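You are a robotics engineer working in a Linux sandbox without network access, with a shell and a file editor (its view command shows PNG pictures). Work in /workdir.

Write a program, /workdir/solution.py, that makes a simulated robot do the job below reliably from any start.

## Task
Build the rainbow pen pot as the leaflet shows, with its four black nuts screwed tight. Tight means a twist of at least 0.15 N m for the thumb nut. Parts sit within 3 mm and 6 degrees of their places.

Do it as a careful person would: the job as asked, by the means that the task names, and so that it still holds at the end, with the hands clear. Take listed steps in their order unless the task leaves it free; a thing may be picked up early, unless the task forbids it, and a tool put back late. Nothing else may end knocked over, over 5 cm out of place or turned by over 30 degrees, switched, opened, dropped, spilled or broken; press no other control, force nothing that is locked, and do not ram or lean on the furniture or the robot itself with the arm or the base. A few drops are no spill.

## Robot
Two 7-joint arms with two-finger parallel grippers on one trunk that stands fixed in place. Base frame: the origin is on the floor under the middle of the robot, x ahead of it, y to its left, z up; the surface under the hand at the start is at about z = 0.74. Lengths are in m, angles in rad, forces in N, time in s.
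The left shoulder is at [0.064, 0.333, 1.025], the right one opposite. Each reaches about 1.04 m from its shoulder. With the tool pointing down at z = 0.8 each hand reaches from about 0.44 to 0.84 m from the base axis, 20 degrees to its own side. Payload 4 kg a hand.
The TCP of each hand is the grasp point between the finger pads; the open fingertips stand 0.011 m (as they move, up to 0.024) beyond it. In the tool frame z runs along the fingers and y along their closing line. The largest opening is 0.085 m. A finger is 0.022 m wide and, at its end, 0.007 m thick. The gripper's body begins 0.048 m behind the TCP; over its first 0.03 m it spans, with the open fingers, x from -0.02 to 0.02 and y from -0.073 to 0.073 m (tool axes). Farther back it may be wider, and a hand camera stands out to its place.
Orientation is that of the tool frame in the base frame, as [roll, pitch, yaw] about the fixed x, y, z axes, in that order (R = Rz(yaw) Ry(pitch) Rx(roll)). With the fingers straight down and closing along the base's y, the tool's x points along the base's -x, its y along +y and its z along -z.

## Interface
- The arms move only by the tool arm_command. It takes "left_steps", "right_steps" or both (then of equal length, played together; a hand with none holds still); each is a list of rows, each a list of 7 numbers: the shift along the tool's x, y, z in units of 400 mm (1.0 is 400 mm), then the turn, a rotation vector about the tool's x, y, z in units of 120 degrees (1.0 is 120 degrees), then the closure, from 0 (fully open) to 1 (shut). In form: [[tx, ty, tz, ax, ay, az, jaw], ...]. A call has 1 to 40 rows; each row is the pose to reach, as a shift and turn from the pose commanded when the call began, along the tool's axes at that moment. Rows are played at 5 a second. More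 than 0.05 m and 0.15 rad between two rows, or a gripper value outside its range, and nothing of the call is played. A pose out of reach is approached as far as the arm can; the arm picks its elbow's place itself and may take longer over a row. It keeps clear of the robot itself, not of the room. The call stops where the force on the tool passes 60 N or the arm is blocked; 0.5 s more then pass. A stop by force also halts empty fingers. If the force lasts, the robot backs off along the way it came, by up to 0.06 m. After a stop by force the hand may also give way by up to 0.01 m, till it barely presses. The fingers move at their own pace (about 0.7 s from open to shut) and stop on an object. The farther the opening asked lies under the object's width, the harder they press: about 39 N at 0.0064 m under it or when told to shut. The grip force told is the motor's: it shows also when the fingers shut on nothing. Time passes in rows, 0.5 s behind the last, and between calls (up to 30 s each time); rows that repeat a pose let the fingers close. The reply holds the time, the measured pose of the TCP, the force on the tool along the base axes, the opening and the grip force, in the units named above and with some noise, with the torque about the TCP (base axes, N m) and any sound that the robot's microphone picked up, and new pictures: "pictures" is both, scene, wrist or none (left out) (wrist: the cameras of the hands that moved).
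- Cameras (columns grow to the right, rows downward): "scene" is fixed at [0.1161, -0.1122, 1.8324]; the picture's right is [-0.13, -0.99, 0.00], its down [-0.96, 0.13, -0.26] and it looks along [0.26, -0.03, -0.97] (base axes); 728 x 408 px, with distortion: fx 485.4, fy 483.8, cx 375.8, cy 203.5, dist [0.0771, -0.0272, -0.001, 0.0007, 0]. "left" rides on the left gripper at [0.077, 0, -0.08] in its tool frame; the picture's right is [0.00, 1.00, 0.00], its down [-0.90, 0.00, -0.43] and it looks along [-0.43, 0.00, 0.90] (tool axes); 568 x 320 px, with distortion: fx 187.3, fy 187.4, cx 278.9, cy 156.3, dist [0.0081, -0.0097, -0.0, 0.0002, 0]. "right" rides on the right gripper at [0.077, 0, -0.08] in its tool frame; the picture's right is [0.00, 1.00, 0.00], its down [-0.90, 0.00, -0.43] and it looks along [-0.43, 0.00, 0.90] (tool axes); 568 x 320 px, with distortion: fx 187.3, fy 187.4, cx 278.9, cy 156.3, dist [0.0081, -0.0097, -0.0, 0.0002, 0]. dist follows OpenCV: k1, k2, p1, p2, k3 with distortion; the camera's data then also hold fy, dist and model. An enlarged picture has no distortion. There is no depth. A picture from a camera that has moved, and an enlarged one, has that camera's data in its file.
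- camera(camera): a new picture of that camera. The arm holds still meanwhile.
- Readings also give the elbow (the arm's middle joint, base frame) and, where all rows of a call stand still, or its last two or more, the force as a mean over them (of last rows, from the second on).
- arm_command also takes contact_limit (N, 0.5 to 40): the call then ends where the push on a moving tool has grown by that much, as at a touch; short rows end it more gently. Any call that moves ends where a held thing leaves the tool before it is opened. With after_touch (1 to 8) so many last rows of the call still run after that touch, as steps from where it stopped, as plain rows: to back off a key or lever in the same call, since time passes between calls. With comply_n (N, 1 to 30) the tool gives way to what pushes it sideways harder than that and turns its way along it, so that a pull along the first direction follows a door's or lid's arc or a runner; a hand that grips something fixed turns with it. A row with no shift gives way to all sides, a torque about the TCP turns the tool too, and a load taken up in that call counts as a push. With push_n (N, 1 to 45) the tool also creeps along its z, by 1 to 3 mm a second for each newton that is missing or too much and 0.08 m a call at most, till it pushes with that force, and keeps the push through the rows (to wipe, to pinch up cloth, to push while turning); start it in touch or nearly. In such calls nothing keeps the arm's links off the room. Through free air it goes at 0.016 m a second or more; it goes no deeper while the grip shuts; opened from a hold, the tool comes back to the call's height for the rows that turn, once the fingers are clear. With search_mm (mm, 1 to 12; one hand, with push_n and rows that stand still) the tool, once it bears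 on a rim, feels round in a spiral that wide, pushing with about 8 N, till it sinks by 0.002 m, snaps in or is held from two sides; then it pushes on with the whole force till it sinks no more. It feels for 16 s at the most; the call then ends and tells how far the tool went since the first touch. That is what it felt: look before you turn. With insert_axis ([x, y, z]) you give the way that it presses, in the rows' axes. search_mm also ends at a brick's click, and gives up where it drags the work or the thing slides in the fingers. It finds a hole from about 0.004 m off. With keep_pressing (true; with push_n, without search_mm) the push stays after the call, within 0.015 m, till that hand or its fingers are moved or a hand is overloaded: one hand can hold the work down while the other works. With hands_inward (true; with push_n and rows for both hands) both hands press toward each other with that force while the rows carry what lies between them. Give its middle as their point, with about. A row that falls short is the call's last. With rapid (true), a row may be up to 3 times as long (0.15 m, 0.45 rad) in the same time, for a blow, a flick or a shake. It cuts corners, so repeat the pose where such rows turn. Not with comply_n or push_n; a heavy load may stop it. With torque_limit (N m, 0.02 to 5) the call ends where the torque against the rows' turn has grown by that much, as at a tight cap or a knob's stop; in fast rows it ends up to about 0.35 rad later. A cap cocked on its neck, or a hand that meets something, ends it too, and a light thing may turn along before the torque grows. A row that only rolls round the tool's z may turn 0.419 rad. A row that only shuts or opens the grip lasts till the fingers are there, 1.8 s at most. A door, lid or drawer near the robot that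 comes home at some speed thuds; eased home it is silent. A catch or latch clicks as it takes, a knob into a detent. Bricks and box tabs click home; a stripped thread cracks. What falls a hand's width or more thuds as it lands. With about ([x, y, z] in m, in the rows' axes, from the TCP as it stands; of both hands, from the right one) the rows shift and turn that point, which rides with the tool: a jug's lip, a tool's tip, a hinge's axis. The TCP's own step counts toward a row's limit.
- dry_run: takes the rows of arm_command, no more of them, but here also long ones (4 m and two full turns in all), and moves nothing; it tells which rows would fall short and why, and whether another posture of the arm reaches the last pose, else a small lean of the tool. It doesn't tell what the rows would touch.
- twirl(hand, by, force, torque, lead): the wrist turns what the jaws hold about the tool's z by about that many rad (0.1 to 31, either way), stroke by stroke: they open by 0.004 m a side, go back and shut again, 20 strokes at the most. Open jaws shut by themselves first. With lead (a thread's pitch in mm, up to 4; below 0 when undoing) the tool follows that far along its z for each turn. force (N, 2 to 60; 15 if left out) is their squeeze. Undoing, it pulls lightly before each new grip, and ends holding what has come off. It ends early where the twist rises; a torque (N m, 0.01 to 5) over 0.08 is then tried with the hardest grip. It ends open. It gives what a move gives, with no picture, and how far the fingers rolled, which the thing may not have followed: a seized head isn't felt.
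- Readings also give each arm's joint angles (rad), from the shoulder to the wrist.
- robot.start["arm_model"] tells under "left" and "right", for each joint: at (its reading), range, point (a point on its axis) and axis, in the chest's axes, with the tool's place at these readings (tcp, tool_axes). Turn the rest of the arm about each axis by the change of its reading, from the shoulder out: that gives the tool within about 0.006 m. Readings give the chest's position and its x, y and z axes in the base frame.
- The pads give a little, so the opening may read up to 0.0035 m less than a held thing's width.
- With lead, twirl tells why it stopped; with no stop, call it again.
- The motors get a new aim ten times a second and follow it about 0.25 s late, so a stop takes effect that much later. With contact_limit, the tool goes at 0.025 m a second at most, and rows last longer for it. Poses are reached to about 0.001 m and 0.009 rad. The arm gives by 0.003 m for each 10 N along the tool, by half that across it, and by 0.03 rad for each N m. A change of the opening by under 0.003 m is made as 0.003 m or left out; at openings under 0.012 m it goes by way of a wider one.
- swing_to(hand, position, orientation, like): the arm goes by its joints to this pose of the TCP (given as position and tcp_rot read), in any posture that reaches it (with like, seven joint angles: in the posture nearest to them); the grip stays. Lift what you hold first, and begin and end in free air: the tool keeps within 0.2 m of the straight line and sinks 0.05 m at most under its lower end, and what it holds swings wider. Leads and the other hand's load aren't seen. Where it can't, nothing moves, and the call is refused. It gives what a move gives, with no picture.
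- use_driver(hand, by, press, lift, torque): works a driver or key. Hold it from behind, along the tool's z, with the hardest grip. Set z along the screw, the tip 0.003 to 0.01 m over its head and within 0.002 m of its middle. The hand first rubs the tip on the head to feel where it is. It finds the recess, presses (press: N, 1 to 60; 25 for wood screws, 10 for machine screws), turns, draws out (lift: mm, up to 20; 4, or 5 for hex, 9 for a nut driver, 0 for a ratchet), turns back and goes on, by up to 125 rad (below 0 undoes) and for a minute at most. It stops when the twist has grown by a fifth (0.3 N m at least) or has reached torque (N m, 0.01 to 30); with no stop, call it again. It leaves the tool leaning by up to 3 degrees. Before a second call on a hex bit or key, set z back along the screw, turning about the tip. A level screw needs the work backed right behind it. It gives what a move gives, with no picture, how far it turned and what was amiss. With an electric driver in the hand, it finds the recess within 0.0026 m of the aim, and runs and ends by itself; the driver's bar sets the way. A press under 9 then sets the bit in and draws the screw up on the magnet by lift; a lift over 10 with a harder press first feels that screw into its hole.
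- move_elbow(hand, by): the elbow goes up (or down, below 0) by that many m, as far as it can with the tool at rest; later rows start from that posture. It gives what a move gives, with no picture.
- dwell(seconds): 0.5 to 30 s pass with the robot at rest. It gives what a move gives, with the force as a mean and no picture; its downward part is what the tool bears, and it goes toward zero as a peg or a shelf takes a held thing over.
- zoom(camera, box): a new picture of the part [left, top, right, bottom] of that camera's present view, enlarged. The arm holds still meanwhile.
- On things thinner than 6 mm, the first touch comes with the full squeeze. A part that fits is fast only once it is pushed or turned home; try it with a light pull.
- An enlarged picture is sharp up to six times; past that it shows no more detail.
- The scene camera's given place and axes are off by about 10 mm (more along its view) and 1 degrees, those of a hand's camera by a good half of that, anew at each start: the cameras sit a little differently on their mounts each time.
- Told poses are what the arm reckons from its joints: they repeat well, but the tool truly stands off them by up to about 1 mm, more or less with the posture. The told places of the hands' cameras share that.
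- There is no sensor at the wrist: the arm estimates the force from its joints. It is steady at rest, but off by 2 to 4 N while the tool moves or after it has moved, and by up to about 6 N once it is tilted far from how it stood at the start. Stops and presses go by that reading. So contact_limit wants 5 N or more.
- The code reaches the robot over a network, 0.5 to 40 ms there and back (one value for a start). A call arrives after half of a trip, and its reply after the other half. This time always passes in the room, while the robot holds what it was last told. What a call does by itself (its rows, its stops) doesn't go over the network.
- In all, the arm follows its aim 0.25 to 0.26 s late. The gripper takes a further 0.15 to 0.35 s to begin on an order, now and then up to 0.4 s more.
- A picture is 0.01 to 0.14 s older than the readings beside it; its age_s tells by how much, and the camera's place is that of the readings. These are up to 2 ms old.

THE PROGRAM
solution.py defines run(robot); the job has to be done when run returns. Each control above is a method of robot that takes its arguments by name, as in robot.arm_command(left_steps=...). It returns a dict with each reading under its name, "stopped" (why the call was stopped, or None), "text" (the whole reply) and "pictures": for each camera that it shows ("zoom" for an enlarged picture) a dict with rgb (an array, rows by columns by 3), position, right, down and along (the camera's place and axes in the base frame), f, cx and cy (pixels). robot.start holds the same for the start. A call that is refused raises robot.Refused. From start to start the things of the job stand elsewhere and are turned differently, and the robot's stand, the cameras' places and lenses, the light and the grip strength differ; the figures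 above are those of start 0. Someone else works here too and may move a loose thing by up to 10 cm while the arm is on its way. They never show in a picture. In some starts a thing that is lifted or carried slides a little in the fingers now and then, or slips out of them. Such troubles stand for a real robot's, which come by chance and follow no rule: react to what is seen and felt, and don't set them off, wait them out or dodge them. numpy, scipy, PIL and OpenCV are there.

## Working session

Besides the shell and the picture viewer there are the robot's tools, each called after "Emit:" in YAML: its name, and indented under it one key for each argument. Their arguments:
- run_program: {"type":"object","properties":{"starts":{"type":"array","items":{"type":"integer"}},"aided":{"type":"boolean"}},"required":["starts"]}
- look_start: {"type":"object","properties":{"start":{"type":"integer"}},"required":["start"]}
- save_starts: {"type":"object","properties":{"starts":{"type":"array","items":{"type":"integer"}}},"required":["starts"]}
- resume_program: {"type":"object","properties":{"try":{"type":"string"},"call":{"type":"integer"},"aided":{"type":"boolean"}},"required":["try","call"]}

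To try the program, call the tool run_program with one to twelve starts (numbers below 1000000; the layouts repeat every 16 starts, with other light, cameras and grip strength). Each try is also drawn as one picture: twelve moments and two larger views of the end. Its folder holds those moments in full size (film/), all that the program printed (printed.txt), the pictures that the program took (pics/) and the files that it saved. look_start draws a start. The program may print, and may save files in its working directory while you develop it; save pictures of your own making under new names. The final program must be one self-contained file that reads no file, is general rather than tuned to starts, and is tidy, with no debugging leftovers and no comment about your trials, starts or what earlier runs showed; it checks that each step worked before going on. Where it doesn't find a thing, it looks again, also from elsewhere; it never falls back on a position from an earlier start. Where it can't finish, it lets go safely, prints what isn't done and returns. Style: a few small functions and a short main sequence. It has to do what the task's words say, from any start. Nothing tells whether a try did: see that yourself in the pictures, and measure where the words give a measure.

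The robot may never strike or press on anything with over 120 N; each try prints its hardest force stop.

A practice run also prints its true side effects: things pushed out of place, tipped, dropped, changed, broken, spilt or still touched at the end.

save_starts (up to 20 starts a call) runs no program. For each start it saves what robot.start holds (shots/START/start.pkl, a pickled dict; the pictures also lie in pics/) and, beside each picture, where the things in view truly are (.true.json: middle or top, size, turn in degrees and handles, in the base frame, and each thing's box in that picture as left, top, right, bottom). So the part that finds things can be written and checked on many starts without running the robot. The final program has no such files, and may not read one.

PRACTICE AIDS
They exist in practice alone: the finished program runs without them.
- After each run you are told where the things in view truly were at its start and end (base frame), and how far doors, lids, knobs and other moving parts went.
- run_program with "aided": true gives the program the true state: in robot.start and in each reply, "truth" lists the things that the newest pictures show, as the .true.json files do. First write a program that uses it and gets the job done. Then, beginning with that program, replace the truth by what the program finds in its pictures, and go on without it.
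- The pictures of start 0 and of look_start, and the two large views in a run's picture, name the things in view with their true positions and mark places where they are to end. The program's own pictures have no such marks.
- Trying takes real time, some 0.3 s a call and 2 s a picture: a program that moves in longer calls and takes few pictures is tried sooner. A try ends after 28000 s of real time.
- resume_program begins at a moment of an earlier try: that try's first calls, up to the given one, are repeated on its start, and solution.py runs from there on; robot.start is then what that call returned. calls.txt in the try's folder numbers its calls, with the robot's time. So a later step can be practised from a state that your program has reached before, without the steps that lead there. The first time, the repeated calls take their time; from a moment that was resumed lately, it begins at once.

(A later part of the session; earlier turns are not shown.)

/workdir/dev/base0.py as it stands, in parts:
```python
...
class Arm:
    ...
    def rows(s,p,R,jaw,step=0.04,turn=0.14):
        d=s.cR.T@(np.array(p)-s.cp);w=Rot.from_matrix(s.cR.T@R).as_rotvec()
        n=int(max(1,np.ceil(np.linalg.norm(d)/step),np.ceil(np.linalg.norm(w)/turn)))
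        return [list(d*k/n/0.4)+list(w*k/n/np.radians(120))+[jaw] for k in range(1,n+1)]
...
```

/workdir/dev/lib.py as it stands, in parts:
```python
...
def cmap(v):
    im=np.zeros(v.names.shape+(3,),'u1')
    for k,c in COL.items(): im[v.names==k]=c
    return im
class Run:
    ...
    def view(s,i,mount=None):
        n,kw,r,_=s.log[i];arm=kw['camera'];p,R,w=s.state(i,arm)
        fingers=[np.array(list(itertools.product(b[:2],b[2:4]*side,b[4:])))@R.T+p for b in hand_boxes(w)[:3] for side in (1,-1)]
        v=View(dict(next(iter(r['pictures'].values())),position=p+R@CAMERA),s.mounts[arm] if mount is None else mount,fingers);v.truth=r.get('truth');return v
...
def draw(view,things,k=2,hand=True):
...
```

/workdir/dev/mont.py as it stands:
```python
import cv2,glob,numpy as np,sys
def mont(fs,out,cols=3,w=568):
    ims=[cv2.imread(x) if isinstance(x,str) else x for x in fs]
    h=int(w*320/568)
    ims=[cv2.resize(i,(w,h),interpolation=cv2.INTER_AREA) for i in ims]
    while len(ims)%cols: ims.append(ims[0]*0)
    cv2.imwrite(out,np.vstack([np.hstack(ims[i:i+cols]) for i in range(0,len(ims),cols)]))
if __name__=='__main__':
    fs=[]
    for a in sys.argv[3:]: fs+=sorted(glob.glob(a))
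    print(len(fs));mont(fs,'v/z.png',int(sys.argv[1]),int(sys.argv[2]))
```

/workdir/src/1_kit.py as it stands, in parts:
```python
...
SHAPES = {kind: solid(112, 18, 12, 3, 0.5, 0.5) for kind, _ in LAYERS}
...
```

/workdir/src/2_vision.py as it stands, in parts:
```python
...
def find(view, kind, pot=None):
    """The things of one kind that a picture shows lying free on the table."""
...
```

```bash
cd /workdir && sed -n 112,185p src/4_job.py; cat dev/log.py dev/x2.py dev/tags.sh dev/build.sh dev/f
```

```text
    def sweep(self, arm, x, stations):
        """Pictures from above a row of stations, out with the camera on one side and back with it on the other."""
        self.use(arm)
        arm.lift()
        views = []
        for heading, row in ((-np.pi / 2, stations), (np.pi / 2, stations[::-1])):
            for y in row:
                arm.travel([x, y, 1.03, heading, 0, 0], opening=85 * MM)
                views.append(arm.look())
        if not arm.calibrated:
            arm.calibrated = calibrate(views, 30 * MM) and calibrate(views, 8 * MM)
            note("mount", arm.name, arm.mount * 1000, arm.calibrated)
        return views

    def survey(self):
        """Finds the loose parts, the base and the leaflet; each call looks from other places."""
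        x, shift = next(self.surveys)
        views = (self.sweep(self.left, x, np.array([-0.02, 0.2]) + shift)
                 + self.sweep(self.right, x, np.array([-0.55, -0.35, -0.15, 0.05]) + shift))
        things = distinct(sightings(views, 8 * MM, self.pot))
        self.pot = self.pot or next((thing for thing in things if thing.kind == "wood"), None)
        self.loose, self.strays = [thing for thing in things if thing.kind != "wood"], []
        self.field += [corner[:2] for thing in things for corner in thing.bodies()[0][::6]]
        if not len(self.leaflet):
            self.leaflet = leaflet(tall_points(views))
        note("SURVEY", "".join(sorted(t.kind[:2] for t in self.loose)), len(self.loose), self.pot and self.pot.pose, len(self.leaflet))
        keep("survey", loose=[(t.kind, t.pose) for t in self.loose], leaflet=self.leaflet)

    def obstacles(self, part=None):
        """Points on everything but this part."""
        things = self.loose + self.strays + [self.pot]
        return np.vstack([self.leaflet] + [thing.rims() for thing in things if thing is not part])

    def best_grip(self, parts, shut=False):
        costs = {}
        for part in parts:
            points = self.obstacles(part)
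            points = points[np.linalg.norm(points[:, :2] - part.pose[:2], axis=1) < 0.22]
            costs.update({grip: grip.cost(points) for arm in (self.right, self.left) for grip in grips(arm, part, shut)})
        best = min(costs, key=costs.get)
        note("grip", best.arm.name, best.part.kind, best.aim(), "shift", best.inside[0], "cost", costs[best], shut)
        return best

    def hover(self, grip):
        self.use(grip.arm)
        grip.arm.travel(raised(grip.aim(), TRAVEL), opening=grip.opening)

    def confirm(self, arm, part):
        """Looks at a part and round it; tells whether all lies as it was thought to."""
        found, unchanged = False, True
        for frame in (part.pose[:3] + 0.07 * np.array([[1, 1, 0], [1, -1, 0], [-1, -1, 0], [-1, 1, 0]]), None):
            view = arm.look(frame)
            for thing in (thing for kind, _ in LAYERS for thing in find(view, kind, self.pot) if thing.apart(part) < 0.16):
                known = min((other for other in self.loose + self.strays if other.kind == thing.kind), key=thing.apart, default=None)
                if known is None or known.apart(thing) > (40 if known is part and thing.score > 0.7 else 17) * MM:
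                    note("STRAY", thing.kind, thing.pose[[0, 1, 5]], thing.score)
                    self.strays.append(thing)
                    unchanged = False
                elif known is part and agreement(view, thing := posture(view, thing)) > 0.5:
                    note("seen" if thing.upright else "TIPPED", thing.kind, (thing.pose - known.pose)[:2] * 1000, agreement(view, thing))
                    unchanged &= not part.moved(thing) and (part.tipped, part.upright) == (thing.tipped, thing.upright)
                    found = True
                    part.update(thing)
                elif known is not part and known.moved(thing):
                    known.update(thing)
                    unchanged = False
            if found:
                return unchanged
        note("LOST", part.kind, part.pose[[0, 1, 5]])
        self.loose.remove(part)
        return False

    def drag(self, part):
        """Draws a hemmed-in part into the open, with the fingertips on its top."""


# ======================= DEV WRAPPER =======================
import pickle, time, traceback, sys
class Rec:
    def __init__(s, robot):
        s.r = robot; s.start = robot.start; s.Refused = robot.Refused; s.log = [('start', {}, robot.start, '')]
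    def __getattr__(s, name):
        f = getattr(s.r, name)
        def call(**kw):
            r = f(**kw)
            who = '/'.join(x.name for x in traceback.extract_stack()[-5:-1])
            d = dict(r); d.pop('text', None) if not r.get('stopped') and name == 'arm_command' and 'sound' not in r['text'] and 'heard' not in r['text'] else None
            s.log.append((name, kw, d, who))
            if r.get('stopped'): note('STOP', who, r['stopped'][:150])
            return r
        return call
REC = None
NOTES = []
def note(*a):
    t = next((e[2]['time'] for e in REC.log[::-1] if 'time' in e[2]), 0)
    NOTES.append('[%d %.0fs] ' % (len(REC.log) - 1, t) + ' '.join(str(np.round(x, 4).tolist()) if isinstance(x, (np.ndarray, float, np.floating)) else str(x) for x in a))
def keep(tag, **kw): REC.log.append(('keep:' + tag, kw, {}, '')) if False else KEPT.append((tag, len(REC.log) - 1, pickle.dumps(kw)))
KEPT = []
_run = run
def run(robot):
    global REC
    REC = Rec(robot); t0 = time.time()
    try:
        _run(REC)
    except Exception:
        NOTES.append(traceback.format_exc()); print(traceback.format_exc()[-600:])
    finally:
        open('notes.txt', 'w').write('\n'.join(NOTES) + '\n')
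        pickle.dump((REC.log, KEPT), open('log.pkl', 'wb'))
        print('wall %.0f cpu %.0f' % (time.time() - t0, time.process_time()))
def truth_in_hand(arm):
    t = REC.log[-1][2].get('truth') or []
    near = [o for o in t if 'centre' in o and 'base' not in o['name'] and np.linalg.norm(np.array(o['centre']) - arm.position) < 0.045]
    return [(((np.array(o['centre']) - arm.position) @ arm.axes * 1000).round(1).tolist(), o.get('tilt')) for o in near]
# forced drops near the pot (dev only)
def tighten_nuts(table):
    locate_pot(table); note("DONE")
FORCE = {}
_add, _Table = add, Table
def add(table, kind, slots):
    if not FORCE:
        rng = np.random.default_rng(int(table.pot.pose[0] * 1e7))
        FORCE.update(rng=rng, first=int(rng.choice(FIRST)), n=0, left=NDROPS)
        inner = REC.r
        class Dropper:
            def __getattr__(s, name): return getattr(inner, name)
            def arm_command(s, **kw):
                who = '/'.join(x.name for x in traceback.extract_stack()[-6:-2])
                if FORCE.get('where') and who.endswith(FORCE['where']) and 'right_steps' in kw:
                    rows = kw['right_steps']
                    if len(rows) < 20:
                        j = max(0, len(rows) - 2 - FORCE['back'])
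                        rows = [list(r) for r in rows] + [list(rows[-1]) for _ in range(7)]
                        for r in rows[j:j + 3]: r[6] = 1 - (table.right.width + 0.005) / 0.085
                        kw = dict(kw, right_steps=rows); note("FORCED", FORCE['where'], FORCE['back']); FORCE['where'] = None
                return inner.arm_command(**kw)
        REC.r = Dropper()
    rng = FORCE['rng']
    if FORCE['n'] >= FORCE['first']:
        if FORCE['left'] == 0: raise Unfinished("enough")
        FORCE['left'] -= 1
        FORCE['where'], FORCE['back'] = ('thread_on/move', 0) if rng.random() < 0.2 else ('carry/travel/move', int(rng.choice(BACK)))
    FORCE['n'] += 1
    try:
        return _add(table, kind, slots)
    except Unfinished:
        arm = table.right
        for h in (-2.0, -0.7, 0.6, 1.9):
            arm.travel(np.r_[table.pot.pose[:2] + 0.02 * unit(h), 0.95, h, 0, 0], opening=0.085)
            arm.look(table.pot.pose[:3] + 0.12 * np.array([[1, 1, 0], [1, -1, 0], [-1, -1, 0], [-1, 1, 0]]))
            keep("photo", kind=kind, pot=(table.pot.pose, table.pot.solids), mount=arm.mount)
        raise
FIRST, NDROPS, BACK = [0, 1, 2, 3, 4, 5, 6, 6, 7, 8, 9, 10, 11, 12, 13, 14, 16, 16], 4, [0, 0, 1, 1, 2, 3, 4]
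#!/bin/bash
for d in runs/$1_start*; do echo "$(basename $d): $(grep -oE '\] (SURVEY|STRAY|LOST|MISSED|SLID|BLOCKED|EMPTY|SEARCH|UNWIND|TIGHT|DONE|STOP|[A-Z]{4,})' $d/notes.txt | cut -c3- | sort | uniq -c | awk '{printf "%s:%s ",$2,$1}')"; done
#!/bin/bash
cd /workdir; cat src/[0-9]_*.py "$@" dev/log.py > solution.py; python3 -c "import solution"
#!/bin/bash
sed 's/\.\([0-9][0-9][0-9]\)[0-9]*/.\1/g; s/ [0-9]*s\]/]/' | cut -c1-${1:-150}
```

```bash
cd /workdir && dev/tags.sh 024; ls runs/024_start117; cat runs/024_start117/notes.txt | cut -c1-170 | head -90
```

```text
024_start112: FORCED:1 GONE:1 SLID:1 STOP:1 SURVEY:5 
024_start113: EMPTY:2 FORCED:4 GONE:1 SLID:4 STOP:3 STRAY:2 SURVEY:4 
024_start114: EMPTY:1 FORCED:1 GONE:1 MISSED:1 STOP:1 SURVEY:6 
024_start115: EMPTY:3 FORCED:1 GONE:1 SEARCH:4 SLID:1 STOP:5 SURVEY:5 
024_start116: EMPTY:3 FORCED:3 GONE:3 MISSED:1 SLID:4 STOP:3 STRAY:8 SURVEY:10 TIPPED:20 
024_start117: STRAY:1 SURVEY:1 
024_start118: EMPTY:1 FORCED:4 GONE:4 MISSED:1 SLID:3 STOP:2 STRAY:1 SURVEY:6 TIPPED:3 
024_start120: FORCED:4 GONE:2 STOP:2 STRAY:1 SURVEY:3 
024_start121: DRAG:1 FORCED:4 GONE:4 STOP:2 STRAY:3 SURVEY:5 TIPPED:6 
024_start122: FORCED:1 SEARCH:4 SURVEY:1 
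024_start123: EMPTY:1 FORCED:4 GONE:1 MISSED:1 STOP:1 STRAY:1 SURVEY:3 
024_start124: FORCED:4 GONE:2 STOP:1 STRAY:1 SURVEY:3 
calls.txt
film
film.png
log.pkl
notes.txt
pics
printed.txt
solution.py
[11 19s] mount left [-1.8799, -1.5022, 1.9775, 4.6143, -3.4445, 2.1054] True
[29 47s] mount right [-0.6141, 5.8514, -8.7535, -1.1181, -3.8592, 9.5927] True
[29 47s] SURVEY bebebebeblblgrgrnunununuororpupurereyeye 20 [0.3512, -0.1556, 0.749, 0.0, 0.0, 0.0617] 722
[29 47s] grip right red [0.4452, -0.3823, 0.7655, 0.2964, 0.0, 0.0] shift 0.0 cost 0.0037 False
[31 66s] posture red False [0.0878, 0.4144]
[31 66s] seen red [-1.4106, -0.7456] 1.0
[36 76s] held red [-0.3897, 0.2794, 19.9023] 1.0 0.018 [([1.5, -0.6, 19.9], 0)]
[42 82s] same [0.0, 0.0, -0.5] 0.5435000061988831
[42 82s] pot [-0.745, 0.6538, -0.8708] 0.7516
[44 88s] down 0 [0.2965, 0.0359, 0.2977]
[47 90s] new red 0.977 0.8613
[47 90s] grip left red [0.5483, 0.2381, 0.7655, 1.1823, 0.0, 0.0] shift 0.0 cost 4.1307 False
[50 95s] posture red False [0.0615, 0.3607]
[50 95s] seen red [-0.3146, -1.4734] 1.0
[55 105s] free 5.9513 [0.28, 0.1, 0.746, 0.0, 0.0, -0.3118]
[59 114s] grip right red [0.28, 0.1, 0.7655, -0.3118, 0.0, 0.0] shift 0.0 cost 0.1429 False
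[62 120s] posture red False [0.2341, 0.3591]
[62 120s] seen red [-9.864, 3.4511] 0.8182
[62 120s] grip right red [0.2701, 0.1035, 0.7655, -0.305, 0.0, 0.0] shift 0.0 cost 0.1473 False
[64 122s] posture red False [0.104, 0.2891]
[64 122s] seen red [9.9645, -2.8967] 1.0
[64 122s] grip right red [0.2801, 0.1006, 0.7655, -0.3042, 0.0, 0.0] shift 0.0 cost 0.1407 False
[66 123s] posture red False [0.2085, 0.3518]
[66 123s] seen red [-9.9107, 3.0204] 0.8182
[66 123s] STRAY nut [0.2343, 0.0921, 0.2315] 0.3929
[66 123s] grip right red [0.2702, 0.1036, 0.7655, -0.3049, 0.0, 0.0] shift 0.0 cost 0.6945 False
[68 124s] posture red False [0.0901, 0.289]
[68 124s] seen red [9.6205, -2.902] 1.0
[68 124s] grip right red [0.2798, 0.1007, 0.7655, -0.3037, 0.0, 0.0] shift 0.0 cost 0.1841 False
[70 125s] posture red False [0.2027, 0.325]
[70 125s] seen red [-9.0898, 2.879] 0.809
[70 125s] grip right red [0.2707, 0.1036, 0.7655, -0.3051, 0.0, 0.0] shift 0.0 cost 0.6688 False
[72 127s] posture red False [0.0837, 0.2789]
[72 127s] seen red [9.4779, -3.0504] 1.0
[72 127s] grip right red [0.2802, 0.1005, 0.7655, -0.3044, 0.0, 0.0] shift 0.0 cost 0.1639 False
[74 128s] posture red False [0.2324, 0.3468]
[74 128s] seen red [-9.8224, 2.8541] 0.8295
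[74 128s] grip right red [0.2704, 0.1034, 0.7655, -0.3044, 0.0, 0.0] shift 0.0 cost 0.6815 False
[76 129s] posture red False [0.0833, 0.2961]
[76 129s] seen red [9.6655, -2.8526] 1.0
[76 129s] grip right red [0.28, 0.1005, 0.7655, -0.3044, 0.0, 0.0] shift 0.0 cost 0.1714 False
[78 130s] posture red False [0.2245, 0.3949]
[78 130s] seen red [-9.6384, 2.9989] 0.8295
[78 130s] grip right red [0.2704, 0.1035, 0.7655, -0.3044, 0.0, 0.0] shift 0.0 cost 0.6824 False
[80 132s] posture red False [0.0929, 0.3364]
[80 132s] seen red [9.4777, -3.1371] 1.0
[80 132s] grip right red [0.2799, 0.1004, 0.7655, -0.3038, 0.0, 0.0] shift 0.0 cost 0.1762 False
[82 133s] posture red False [0.2231, 0.3332]
[82 133s] seen red [-9.7806, 3.2352] 0.8182
[82 133s] grip right red [0.2701, 0.1036, 0.7655, -0.305, 0.0, 0.0] shift 0.0 cost 0.6993 False
[84 134s] posture red False [0.0849, 0.3075]
[84 134s] seen red [10.0307, -3.2095] 1.0
[84 134s] grip right red [0.2801, 0.1004, 0.7655, -0.3062, 0.0, 0.0] shift 0.0 cost 0.168 False
[86 135s] posture red False [0.2017, 0.3366]
[86 135s] seen red [-10.2362, 3.3215] 0.8295
[86 135s] grip right red [0.2699, 0.1037, 0.7655, -0.3049, 0.0, 0.0] shift 0.0 cost 0.7109 False
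[88 136s] posture red False [0.0913, 0.3029]
[88 136s] seen red [9.8731, -3.3066] 1.0
[88 136s] grip right red [0.2798, 0.1004, 0.7655, -0.3039, 0.0, 0.0] shift 0.0 cost 0.1824 False
[90 138s] posture red False [0.2338, 0.3528]
[90 138s] seen red [-9.3786, 2.9438] 0.809
[90 138s] grip right red [0.2704, 0.1033, 0.7655, -0.305, 0.0, 0.0] shift 0.0 cost 0.6816 False
[92 139s] posture red False [0.0906, 0.2829]
[92 139s] seen red [9.5636, -2.7414] 1.0
[92 139s] grip right red [0.28, 0.1006, 0.7655, -0.3041, 0.0, 0.0] shift 0.0 cost 0.1408 False
[94 140s] posture red False [0.2317, 0.3207]
[94 140s] seen red [-10.1529, 3.0366] 0.8068
[94 140s] grip right red [0.2698, 0.1036, 0.7655, -0.3049, 0.0, 0.0] shift 0.0 cost 0.4082 False
[96 142s] posture red False [0.0798, 0.2757]
[96 142s] seen red [10.1317, -2.8233] 1.0
[96 142s] grip right red [0.2799, 0.1008, 0.7655, -0.3041, 0.0, 0.0] shift 0.0 cost 0.1408 False
[98 143s] posture red False [0.2024, 0.3265]
[98 143s] seen red [-9.5734, 2.7234] 0.8182
[98 143s] grip right red [0.2704, 0.1035, 0.7655, -0.3046, 0.0, 0.0] shift 0.0 cost 0.3793 False
[100 144s] posture red False [0.1022, 0.3387]
[100 144s] seen red [9.5513, -3.2856] 1.0
```

```bash
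cd /workdir && cat dev/lib.py dev/h1.py && ls runs/024_start117/pics | sed -n 25,40p
```

```text
import pickle,sys,glob,time,os
sys.path.insert(0,'/workdir/dev')
from mont import mont
def note(*a): pass
def keep(*a,**k): pass
def truth_in_hand(a): pass
for f in sorted(glob.glob('/workdir/src/[0-9]_*.py')): exec(compile(open(f).read(),f,'exec'))
np.set_printoptions(linewidth=200,precision=4,suppress=True)
COL=dict(table=(255,255,255),nut=(0,0,0),bead=(200,100,255),red=(0,0,255),orange=(0,128,255),wood=(90,150,190),yellow=(0,255,255),green=(0,160,0),blue=(255,0,0),purple=(160,0,110))
def cmap(v):
    im=np.zeros(v.names.shape+(3,),'u1')
    for k,c in COL.items(): im[v.names==k]=c
    return im
class Run:
    def __init__(s,name):
        d=glob.glob(f'/workdir/runs/{name}')[-1];s.dir=d
        s.log,k=pickle.load(open(d+'/log.pkl','rb'));s.kept=[(t,i,pickle.loads(b)) for t,i,b in k];s.mounts={'left':np.zeros(6),'right':np.zeros(6)}
        for l in open(d+'/notes.txt'):
            if '] mount' in l: s.mounts[l.split()[3]]=np.array(eval(l[l.index('[',2):l.rindex(']')+1]))/1000
    def state(s,i,arm):
        for e in s.log[i::-1]:
            if arm+'_position' in e[2]: r=e[2];return np.array(r[arm+'_position']),Rotation.from_euler('xyz',r[arm+'_tcp_rot']).as_matrix(),r[arm+'_grip_width']
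    def view(s,i,mount=None):
        n,kw,r,_=s.log[i];arm=kw['camera'];p,R,w=s.state(i,arm)
        fingers=[np.array(list(itertools.product(b[:2],b[2:4]*side,b[4:])))@R.T+p for b in hand_boxes(w)[:3] for side in (1,-1)]
        v=View(dict(next(iter(r['pictures'].values())),position=p+R@CAMERA),s.mounts[arm] if mount is None else mount,fingers);v.truth=r.get('truth');return v
    def shots(s): return [i for i,e in enumerate(s.log) if e[0] in('camera','zoom')]
def draw(view,things,k=2,hand=True):
    im=cv2.resize(np.clip(view.rgb[:,:,::-1]*200,0,255).astype('u1'),None,fx=k,fy=k,interpolation=cv2.INTER_CUBIC)
    for b in view.hand if hand else []:
        c,p=hull(view,b);cv2.polylines(im,[((p[c]+.5)*k).astype(int)],True,(255,255,0),1)
    for t in things:
        P,N,_=outline(view,t,[o for o in things if o is not t])
        for u in view.project(place(P,t.pose)): cv2.circle(im,tuple((((u+.5)*k-.5)*16).astype(int).tolist()),16,(0,255,0),-1,cv2.LINE_AA,4)
        u=view.project(t.pose[:3])*k
        if hasattr(t,'score'): cv2.putText(im,'%s %.2f'%(t.kind[:2],t.score),(int(u[0])+8,int(u[1])-8),0,.45,(0,0,255),1,cv2.LINE_AA)
    return im
def shown(v): return draw(v,[x for k in SHAPES for x in find(v,k)])
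import sys; sys.path.insert(0,'/workdir/dev')
from lib import *
def held_img(r,i,k=1):
    kept=[x for x in r.kept if x[1]==i]
    v=r.view(i);things=[]
    for t,_,d in kept:
        if t in("pot","new") and not things:
            p=Thing('wood',0,0,0);p.pose=d['pot'][0].copy();p.solids=d['pot'][1]
            h=[]
            if d.get('held'): q=Thing(d['held'][0],0,0,0);q.pose=d['held'][1].copy();h=[q]
            if t=='pot': fit(v,p,p.flat,[5*MM,2*MM,MM],h)
            things.append(p)
        if t=='held':
            q=Thing(d['held'][0],0,0,0);q.pose=d['held'][1].copy();fit(v,q,q.flat,[4*MM,2*MM,MM]);q.score=agreement(v,q);things.append(q)
    return draw(v,things,k),cv2.resize(cmap(v),None,fx=k,fy=k,interpolation=0)
if __name__=='__main__':
    r=Run(sys.argv[1]);rows=[]
    for i in map(int,sys.argv[2:]):
        a,b=held_img(r,i);rows.append(np.hstack([a,b]))
    w=max(x.shape[1] for x in rows)
    cv2.imwrite('v/z.png',np.vstack([cv2.resize(x,(w,int(x.shape[0]*w/x.shape[1]))) for x in rows]))
    print([x.shape for x in rows])
031_right.json
031_right.png
033_right.json
033_right.png
036_right.json
036_right.png
039_zoom.json
039_zoom.png
045_zoom.json
045_zoom.png
052_zoom.json
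052_zoom.png
059_zoom.json
059_zoom.png
063_zoom.json
063_zoom.png
```

```bash
cd /workdir && cat > dev/c1.py <<'E'
import sys; sys.path.insert(0,'/workdir/dev')
from lib import *
r=Run(sys.argv[1]);rows=[]
for i in map(int,sys.argv[2:]):
    v=r.view(i);rows.append(np.hstack([draw(v,[x for k in SHAPES for x in find(v,k)],1),cmap(v)]))
w=1200
cv2.imwrite('v/z.png',np.vstack([cv2.resize(x,(w,int(x.shape[0]*w/x.shape[1]))) for x in rows]))
E
python3 dev/c1.py 024_start117 62 64; cat runs/024_start122/notes.txt | dev/f 140 | tail -28
```

```text
[11] mount left [-0.866, -1.952, -7.336, -0.307, 4.768, -11.031] True
[29] mount right [2.340, -5.180, 10.930, 9.170, 0.384, 1.013] True
[29] SURVEY bebebebeblblgrgrnunununuororpupurereyeye 20 [0.432, -0.235, 0.749, 0.0, 0.0, 1.532] 722
[29] grip right red [0.511, -0.053, 0.765, 5.964, 0.0, 0.0] shift 0.0 cost 0.033 False
[31] posture red False [0.064, 0.425]
[31] seen red [-1.314, -0.581] 1.0
[36] held red [-0.140, 0.925, 19.301] 0.934 0.017 [([0.4, -0.4, 19.3], 0)]
[39] FORCED carry/travel/move 1
[41] down 0 [-0.965, -0.045, 124.198]
[43] new red 0.0 0.569
[45] pot [-0.162, -0.003, 1.687] 0.498
[46] SEARCH [-0.162, -0.003, 1.687]
[48] pot [0.042, 0.191, 0.259] 0.483
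[49] SEARCH [0.042, 0.191, 0.259]
[51] pot [-0.109, -0.125, -0.702] 0.487
[52] SEARCH [-0.109, -0.125, -0.702]
[54] pot [-0.022, 0.034, -0.056] 0.501
[55] SEARCH [-0.022, 0.034, -0.056]
```

View /workdir/v/z.png

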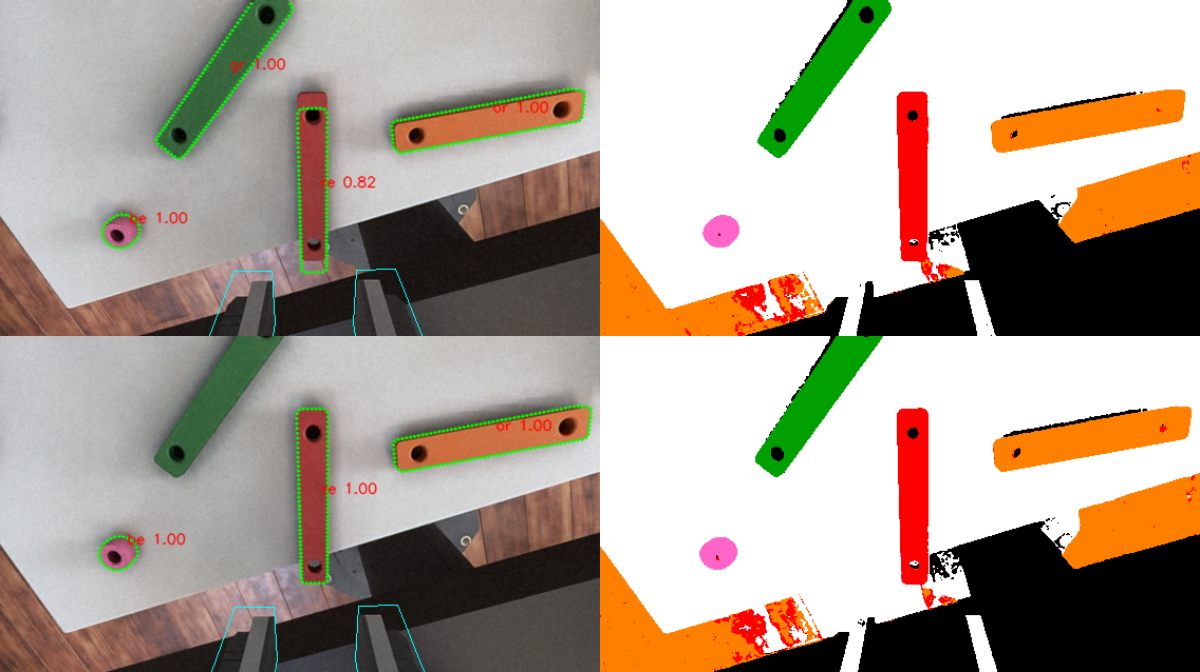

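```bash
cd /workdir && python3 dev/h1.py 024_start122 43 45 ; tail -25 runs/024_start122/printed.txt | cut -c1-200
```

```text
[(319, 1136, 3), (319, 1136, 3)]
Not done: the pot could not be made out
wall 185 cpu 24
```

View /workdir/v/z.png

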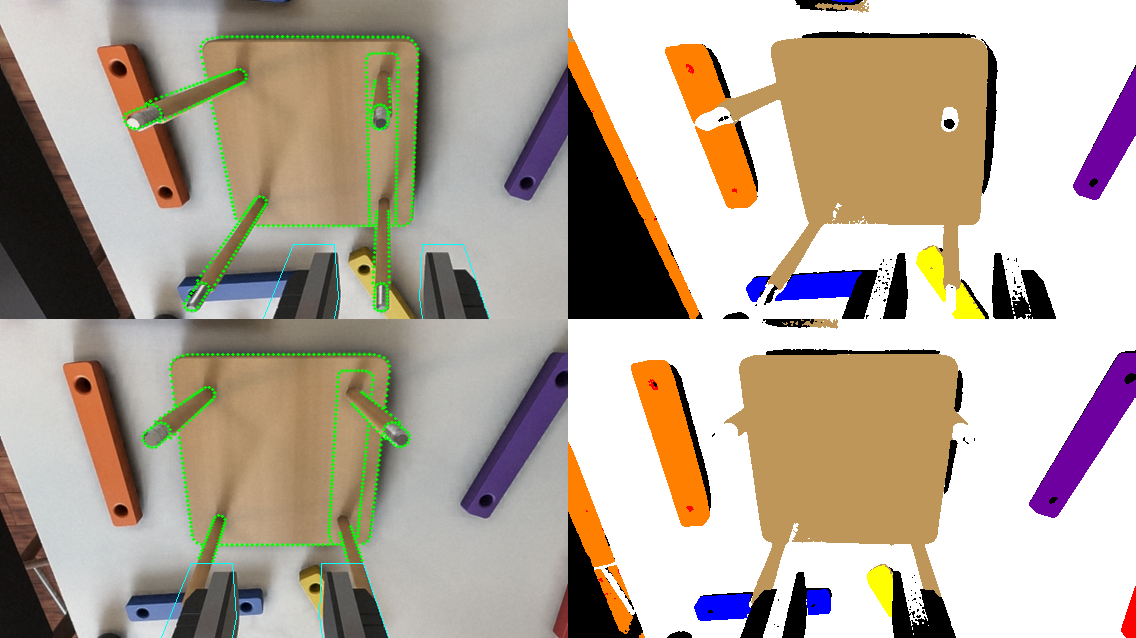

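```bash
cd /workdir && grep -nE "FORCED|GONE|EMPTY|SURVEY|MISSED|TIPPED|STRAY|LOST|DRAG|free|STOP" runs/024_start116/notes.txt | dev/f 130 | sed -n 1,75p
```

```text
3:[29] SURVEY bebebebeblblgrgrnunununuororpupurereyeye 20 [0.455, -0.23, 0.749, 0.0, 0.0, 3.140] 722
37:[103] STRAY orange [0.233, -0.430, 1.570] 0.378
67:[160] STRAY nut [0.265, 0.011, 2.079] 0.5
87:[203] free 4.902 [0.34, -0.1, 0.748, 0.0, 0.0, 0.202]
118:[270] MISSED blue 0.0 [0.212, -0.168, -0.1]
119:[272] EMPTY blue
120:[300] SURVEY blblnunununupupu 8 [0.458, -0.231, 0.749, 0.0, 0.0, 3.148] 722
124:[303] STRAY nut [0.482, -0.152, 0.618] 0.406
136:[329] free 7.776 [0.46, -0.06, 0.746, 0.0, 0.0, 2.911]
165:[400] FORCED carry/travel/move 4
172:[412] GONE nut
173:[440] SURVEY nununu 3 [0.458, -0.230, 0.749, 0.0, 0.0, 3.146] 722
186:[462] STRAY nut [0.737, -0.102, 1.586] 0.416
191:[471] STOP add/thread_on/carry/move stopped in row 13 (right hand): the held thing left the tool; the commanded pose is now th
192:[473] EMPTY nut
193:[501] SURVEY nununu 3 [0.459, -0.232, 0.749, 0.0, 0.0, 3.109] 722
198:[511] FORCED carry/travel/move 0
205:[523] GONE nut
206:[551] SURVEY nununu 3 [0.458, -0.231, 0.749, 0.0, 0.0, 3.109] 722
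209:[553] TIPPED nut [-3.075, -0.910] 1.0
221:[574] TIPPED nut [-0.601, -0.548] 0.967
224:[576] TIPPED nut [-0.17, 0.459] 1.0
227:[579] TIPPED nut [-0.972, 0.278] 0.968
230:[582] TIPPED nut [0.319, -0.221] 1.0
231:[587] free 15.550 [0.6, -0.34, 0.752, 0.0, 0.0, 3.905]
234:[596] TIPPED nut [-3.967, -2.835] 1.0
237:[599] TIPPED nut [1.772, 3.277] 1.0
238:[604] free 12.686 [0.62, -0.16, 0.749, 0.0, 0.0, 4.405]
241:[613] TIPPED nut [-0.266, 7.347] 1.0
244:[615] TIPPED nut [0.533, -0.088] 1.0
245:[620] free 12.577 [0.54, -0.08, 0.752, 0.0, 0.0, 5.154]
253:[639] STOP thread_on/carry/lift/move stopped in row 3 (right hand): the held thing left the tool; the commanded pose is now th
254:[640] EMPTY nut
255:[668] SURVEY nunu 2 [0.460, -0.231, 0.749, 0.0, 0.0, 3.089] 722
262:[681] FORCED thread_on/move 0
263:[683] STOP add/thread_on/lower/move stopped in row 1 (right hand): the force on the tool changed by as much as was asked; the 
270:[694] GONE nut
271:[722] SURVEY nu 1 [0.459, -0.232, 0.749, 0.0, 0.0, 3.093] 722
274:[724] TIPPED nut [-1.346, 0.703] 1.0
276:[728] STRAY nut [0.739, -0.125, 0.301] 0.541
278:[728] TIPPED nut [-0.185, 1.219] 1.0
281:[730] TIPPED nut [0.333, 0.689] 0.857
287:[735] TIPPED nut [0.685, -0.555] 1.0
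289:[739] STRAY nut [0.737, -0.146, 1.202] 0.381
291:[739] TIPPED nut [-0.180, 1.728] 0.821
296:[744] STRAY nut [0.753, -0.198, 3.109] 0.466
298:[744] TIPPED nut [0.19, -0.216] 0.973
301:[748] TIPPED nut [0.465, 1.394] 0.862
303:[750] STRAY nut [0.775, -0.133, 0.482] 0.583
305:[751] TIPPED nut [0.186, -1.473] 1.0
308:[754] TIPPED nut [-0.248, 0.319] 1.0
309:[759] free 13.961 [0.54, -0.08, 0.752, 0.0, 0.0, 5.211]
312:[768] TIPPED nut [-4.916, 3.057] 0.933
315:[770] TIPPED nut [0.133, 0.451] 1.0
316:[775] free 12.389 [0.5, -0.06, 0.752, 0.0, 0.0, 6.467]
329:[832] SURVEY  0 [0.461, -0.231, 0.749, 0.0, 0.0, 3.095] 722
330:[860] SURVEY  0 [0.461, -0.231, 0.749, 0.0, 0.0, 3.095] 722
331:[888] SURVEY  0 [0.461, -0.231, 0.749, 0.0, 0.0, 3.095] 722
```

```bash
cd /workdir && sed -n 196,332p runs/024_start116/notes.txt | grep -v "posture" | dev/f 130 | sed -n '1,200p' | awk 'NR<=60 || NR>=88'
```

```text
[503] seen nut [-0.362, 0.808] 1.0
[508] held nut [0.845, -0.612, 15.952] 0.957 0.025 []
[511] FORCED carry/travel/move 0
[513] down 0 [1.326, -0.219, 31.197]
[515] new nut 0.0 0.839
[517] pot [-0.767, 1.006, -1.207] 0.745
[519] new nut 0.051 0.815
[521] pot [-0.190, 0.272, -2.338] 0.752
[523] new nut 0.022 0.822
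[523] GONE nut
[551] SURVEY nununu 3 [0.458, -0.231, 0.749, 0.0, 0.0, 3.109] 722
[551] grip right nut [0.569, -0.125, 0.765, 0.594, 0.0, 0.0] shift 0.0 cost 0.000 False
[553] TIPPED nut [-3.075, -0.910] 1.0
[553] grip right nut [0.623, -0.453, 0.765, 5.891, 0.0, 0.0] shift 0.0 cost 0.460 False
[555] seen nut [-0.856, 0.477] 1.0
[560] held nut [0.420, -0.572, 15.249] 0.818 0.026 []
[565] same [0.0, 0.0, 0.5] 0.262
[565] pot [-0.278, -2.027, 1.779] 0.796
[567] down 0 [-0.106, 0.246, 1.400]
[568] twirl 12.566 5 None [0.500, -0.277, 0.875, -1.604, -0.003, -0.006] 0.038
[571] new nut 0.921 0.944
[571] grip right nut [0.657, -0.177, 0.765, 2.793, 0.0, 0.0] shift 0.0 cost 3.714 False
[574] TIPPED nut [-0.601, -0.548] 0.967
[574] grip right nut [0.572, -0.121, 0.767, 0.690, -0.346, -0.286] shift 0.0 cost 4.001 False
[576] TIPPED nut [-0.17, 0.459] 1.0
[576] grip right nut [0.648, -0.174, 0.767, 2.793, 0.423, -0.153] shift 0.0 cost 5.554 False
[579] TIPPED nut [-0.972, 0.278] 0.968
[579] grip right nut [0.572, -0.121, 0.767, 6.967, -0.348, -0.284] shift 0.0 cost 7.142 False
[582] TIPPED nut [0.319, -0.221] 1.0
[587] free 15.550 [0.6, -0.34, 0.752, 0.0, 0.0, 3.905]
[594] grip right nut [0.6, -0.34, 0.765, 7.047, 0.0, 0.0] shift 0.0 cost 0.023 False
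[596] TIPPED nut [-3.967, -2.835] 1.0
[596] grip right nut [0.595, -0.351, 0.767, 4.691, 0.009, 0.449] shift 0.0 cost 4.190 False
[599] TIPPED nut [1.772, 3.277] 1.0
[604] free 12.686 [0.62, -0.16, 0.749, 0.0, 0.0, 4.405]
[611] grip right nut [0.62, -0.16, 0.765, 5.583, 0.0, 0.0] shift 0.0 cost 0.268 False
[613] TIPPED nut [-0.266, 7.347] 1.0
[613] grip right nut [0.622, -0.159, 0.767, 5.120, -0.178, 0.413] shift 0.0 cost 4.810 False
[615] TIPPED nut [0.533, -0.088] 1.0
[620] free 12.577 [0.54, -0.08, 0.752, 0.0, 0.0, 5.154]
[627] grip right nut [0.54, -0.08, 0.765, 6.725, 0.0, 0.0] shift 0.0 cost 0.0 False
[629] seen nut [-4.133, 6.536] 0.965
[629] grip right nut [0.535, -0.073, 0.765, 6.725, 0.0, 0.0] shift 0.0 cost 0.0 False
[631] seen nut [0.111, -0.172] 1.0
[636] held nut [0.276, -0.562, 16.250] 0.936 0.025 []
[639] STOP thread_on/carry/lift/move stopped in row 3 (right hand): the held thing left the tool; the commanded pose is now the me
[640] EMPTY nut
[668] SURVEY nunu 2 [0.460, -0.231, 0.749, 0.0, 0.0, 3.089] 722
[668] grip right nut [0.552, -0.121, 0.765, 1.042, 0.0, 0.0] shift 0.0 cost 0.317 False
[670] seen nut [-1.086, -1.095] 1.0
[675] held nut [0.572, -0.703, 15.648] 0.852 0.025 []
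[681] SLID [0.0, 0.0, -3.5] 0.227
[681] pot [-0.113, -1.081, 4.253] 0.884
[681] FORCED thread_on/move 0
[683] STOP add/thread_on/lower/move stopped in row 1 (right hand): the force on the tool changed by as much as was asked; the comm
[683] down 0 [0.401, -0.960, 8.901]
[686] new nut 0.075 0.850
[688] pot [-1.027, -0.321, 2.333] 0.749
[690] new nut 0.073 0.778
[692] pot [-0.228, 0.101, 6.013] 0.759
[751] grip right nut [0.653, -0.178, 0.767, 3.604, 0.179, 0.089] shift 0.0 cost 7.604 False
[754] TIPPED nut [-0.248, 0.319] 1.0
[759] free 13.961 [0.54, -0.08, 0.752, 0.0, 0.0, 5.211]
[766] grip right nut [0.54, -0.08, 0.765, 6.781, 0.0, 0.0] shift 0.0 cost 0.0 False
[768] TIPPED nut [-4.916, 3.057] 0.933
[768] grip right nut [0.542, -0.075, 0.767, 6.457, -0.443, -0.077] shift 0.0 cost 4.001 False
[770] TIPPED nut [0.133, 0.451] 1.0
[775] free 12.389 [0.5, -0.06, 0.752, 0.0, 0.0, 6.467]
[782] grip right nut [0.5, -0.06, 0.765, 6.860, 0.0, 0.0] shift 0.0 cost 0.0 False
[784] seen nut [-6.254, -1.191] 1.0
[784] grip right nut [0.493, -0.061, 0.765, 6.860, 0.0, 0.0] shift 0.0 cost 0.0 False
[786] seen nut [0.299, 0.264] 1.0
[791] held nut [0.144, -0.648, 15.551] 0.925 0.025 []
[798] same [0.0, 0.0, 0.0] 0.281
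[798] pot [0.753, -0.043, -0.506] 0.925
[800] down 0 [0.462, 0.335, 1.798]
[801] twirl 12.566 6 None [0.505, -0.192, 0.874, -1.63, -0.004, 0.000] 0.038
[804] new nut 0.95 0.91
[832] SURVEY  0 [0.461, -0.231, 0.749, 0.0, 0.0, 3.095] 722
[860] SURVEY  0 [0.461, -0.231, 0.749, 0.0, 0.0, 3.095] 722
[888] SURVEY  0 [0.461, -0.231, 0.749, 0.0, 0.0, 3.095] 722
```

```bash
cd /workdir && python3 - <<'E'
import cv2
im=cv2.imread('runs/024_start116/film.png');print(im.shape)
cv2.imwrite('v/z.png',im[int(im.shape[0]*0.6):])
E
```

```text
(1000, 1280, 3)
```

View /workdir/v/z.png

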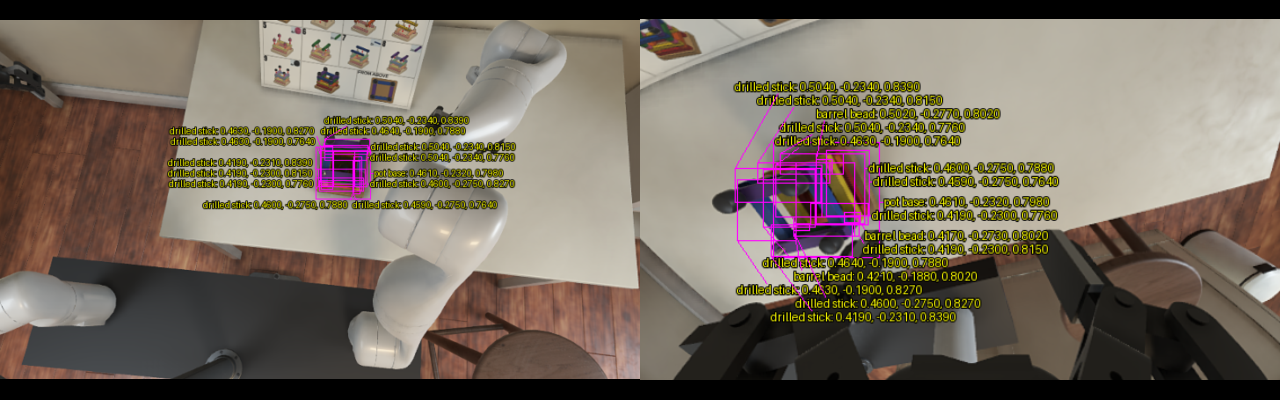

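```bash
cd /workdir && cat > dev/ph.py <<'E'
import sys; sys.path.insert(0,'/workdir/dev')
from lib import *
rows=[]
for n in sys.argv[1:]:
    r=Run(n);ims=[]
    for t,i,d in r.kept:
        if t=='photo':
            v=r.view(i);im=draw(v,[],1,False);ims.append(cv2.resize(im,(480,270)))
    rows.append(np.hstack(ims[:3]))
cv2.imwrite('v/z.png',np.vstack(rows))
E
python3 dev/ph.py 024_start112 024_start115 024_start116
```

```text
(no output)
```

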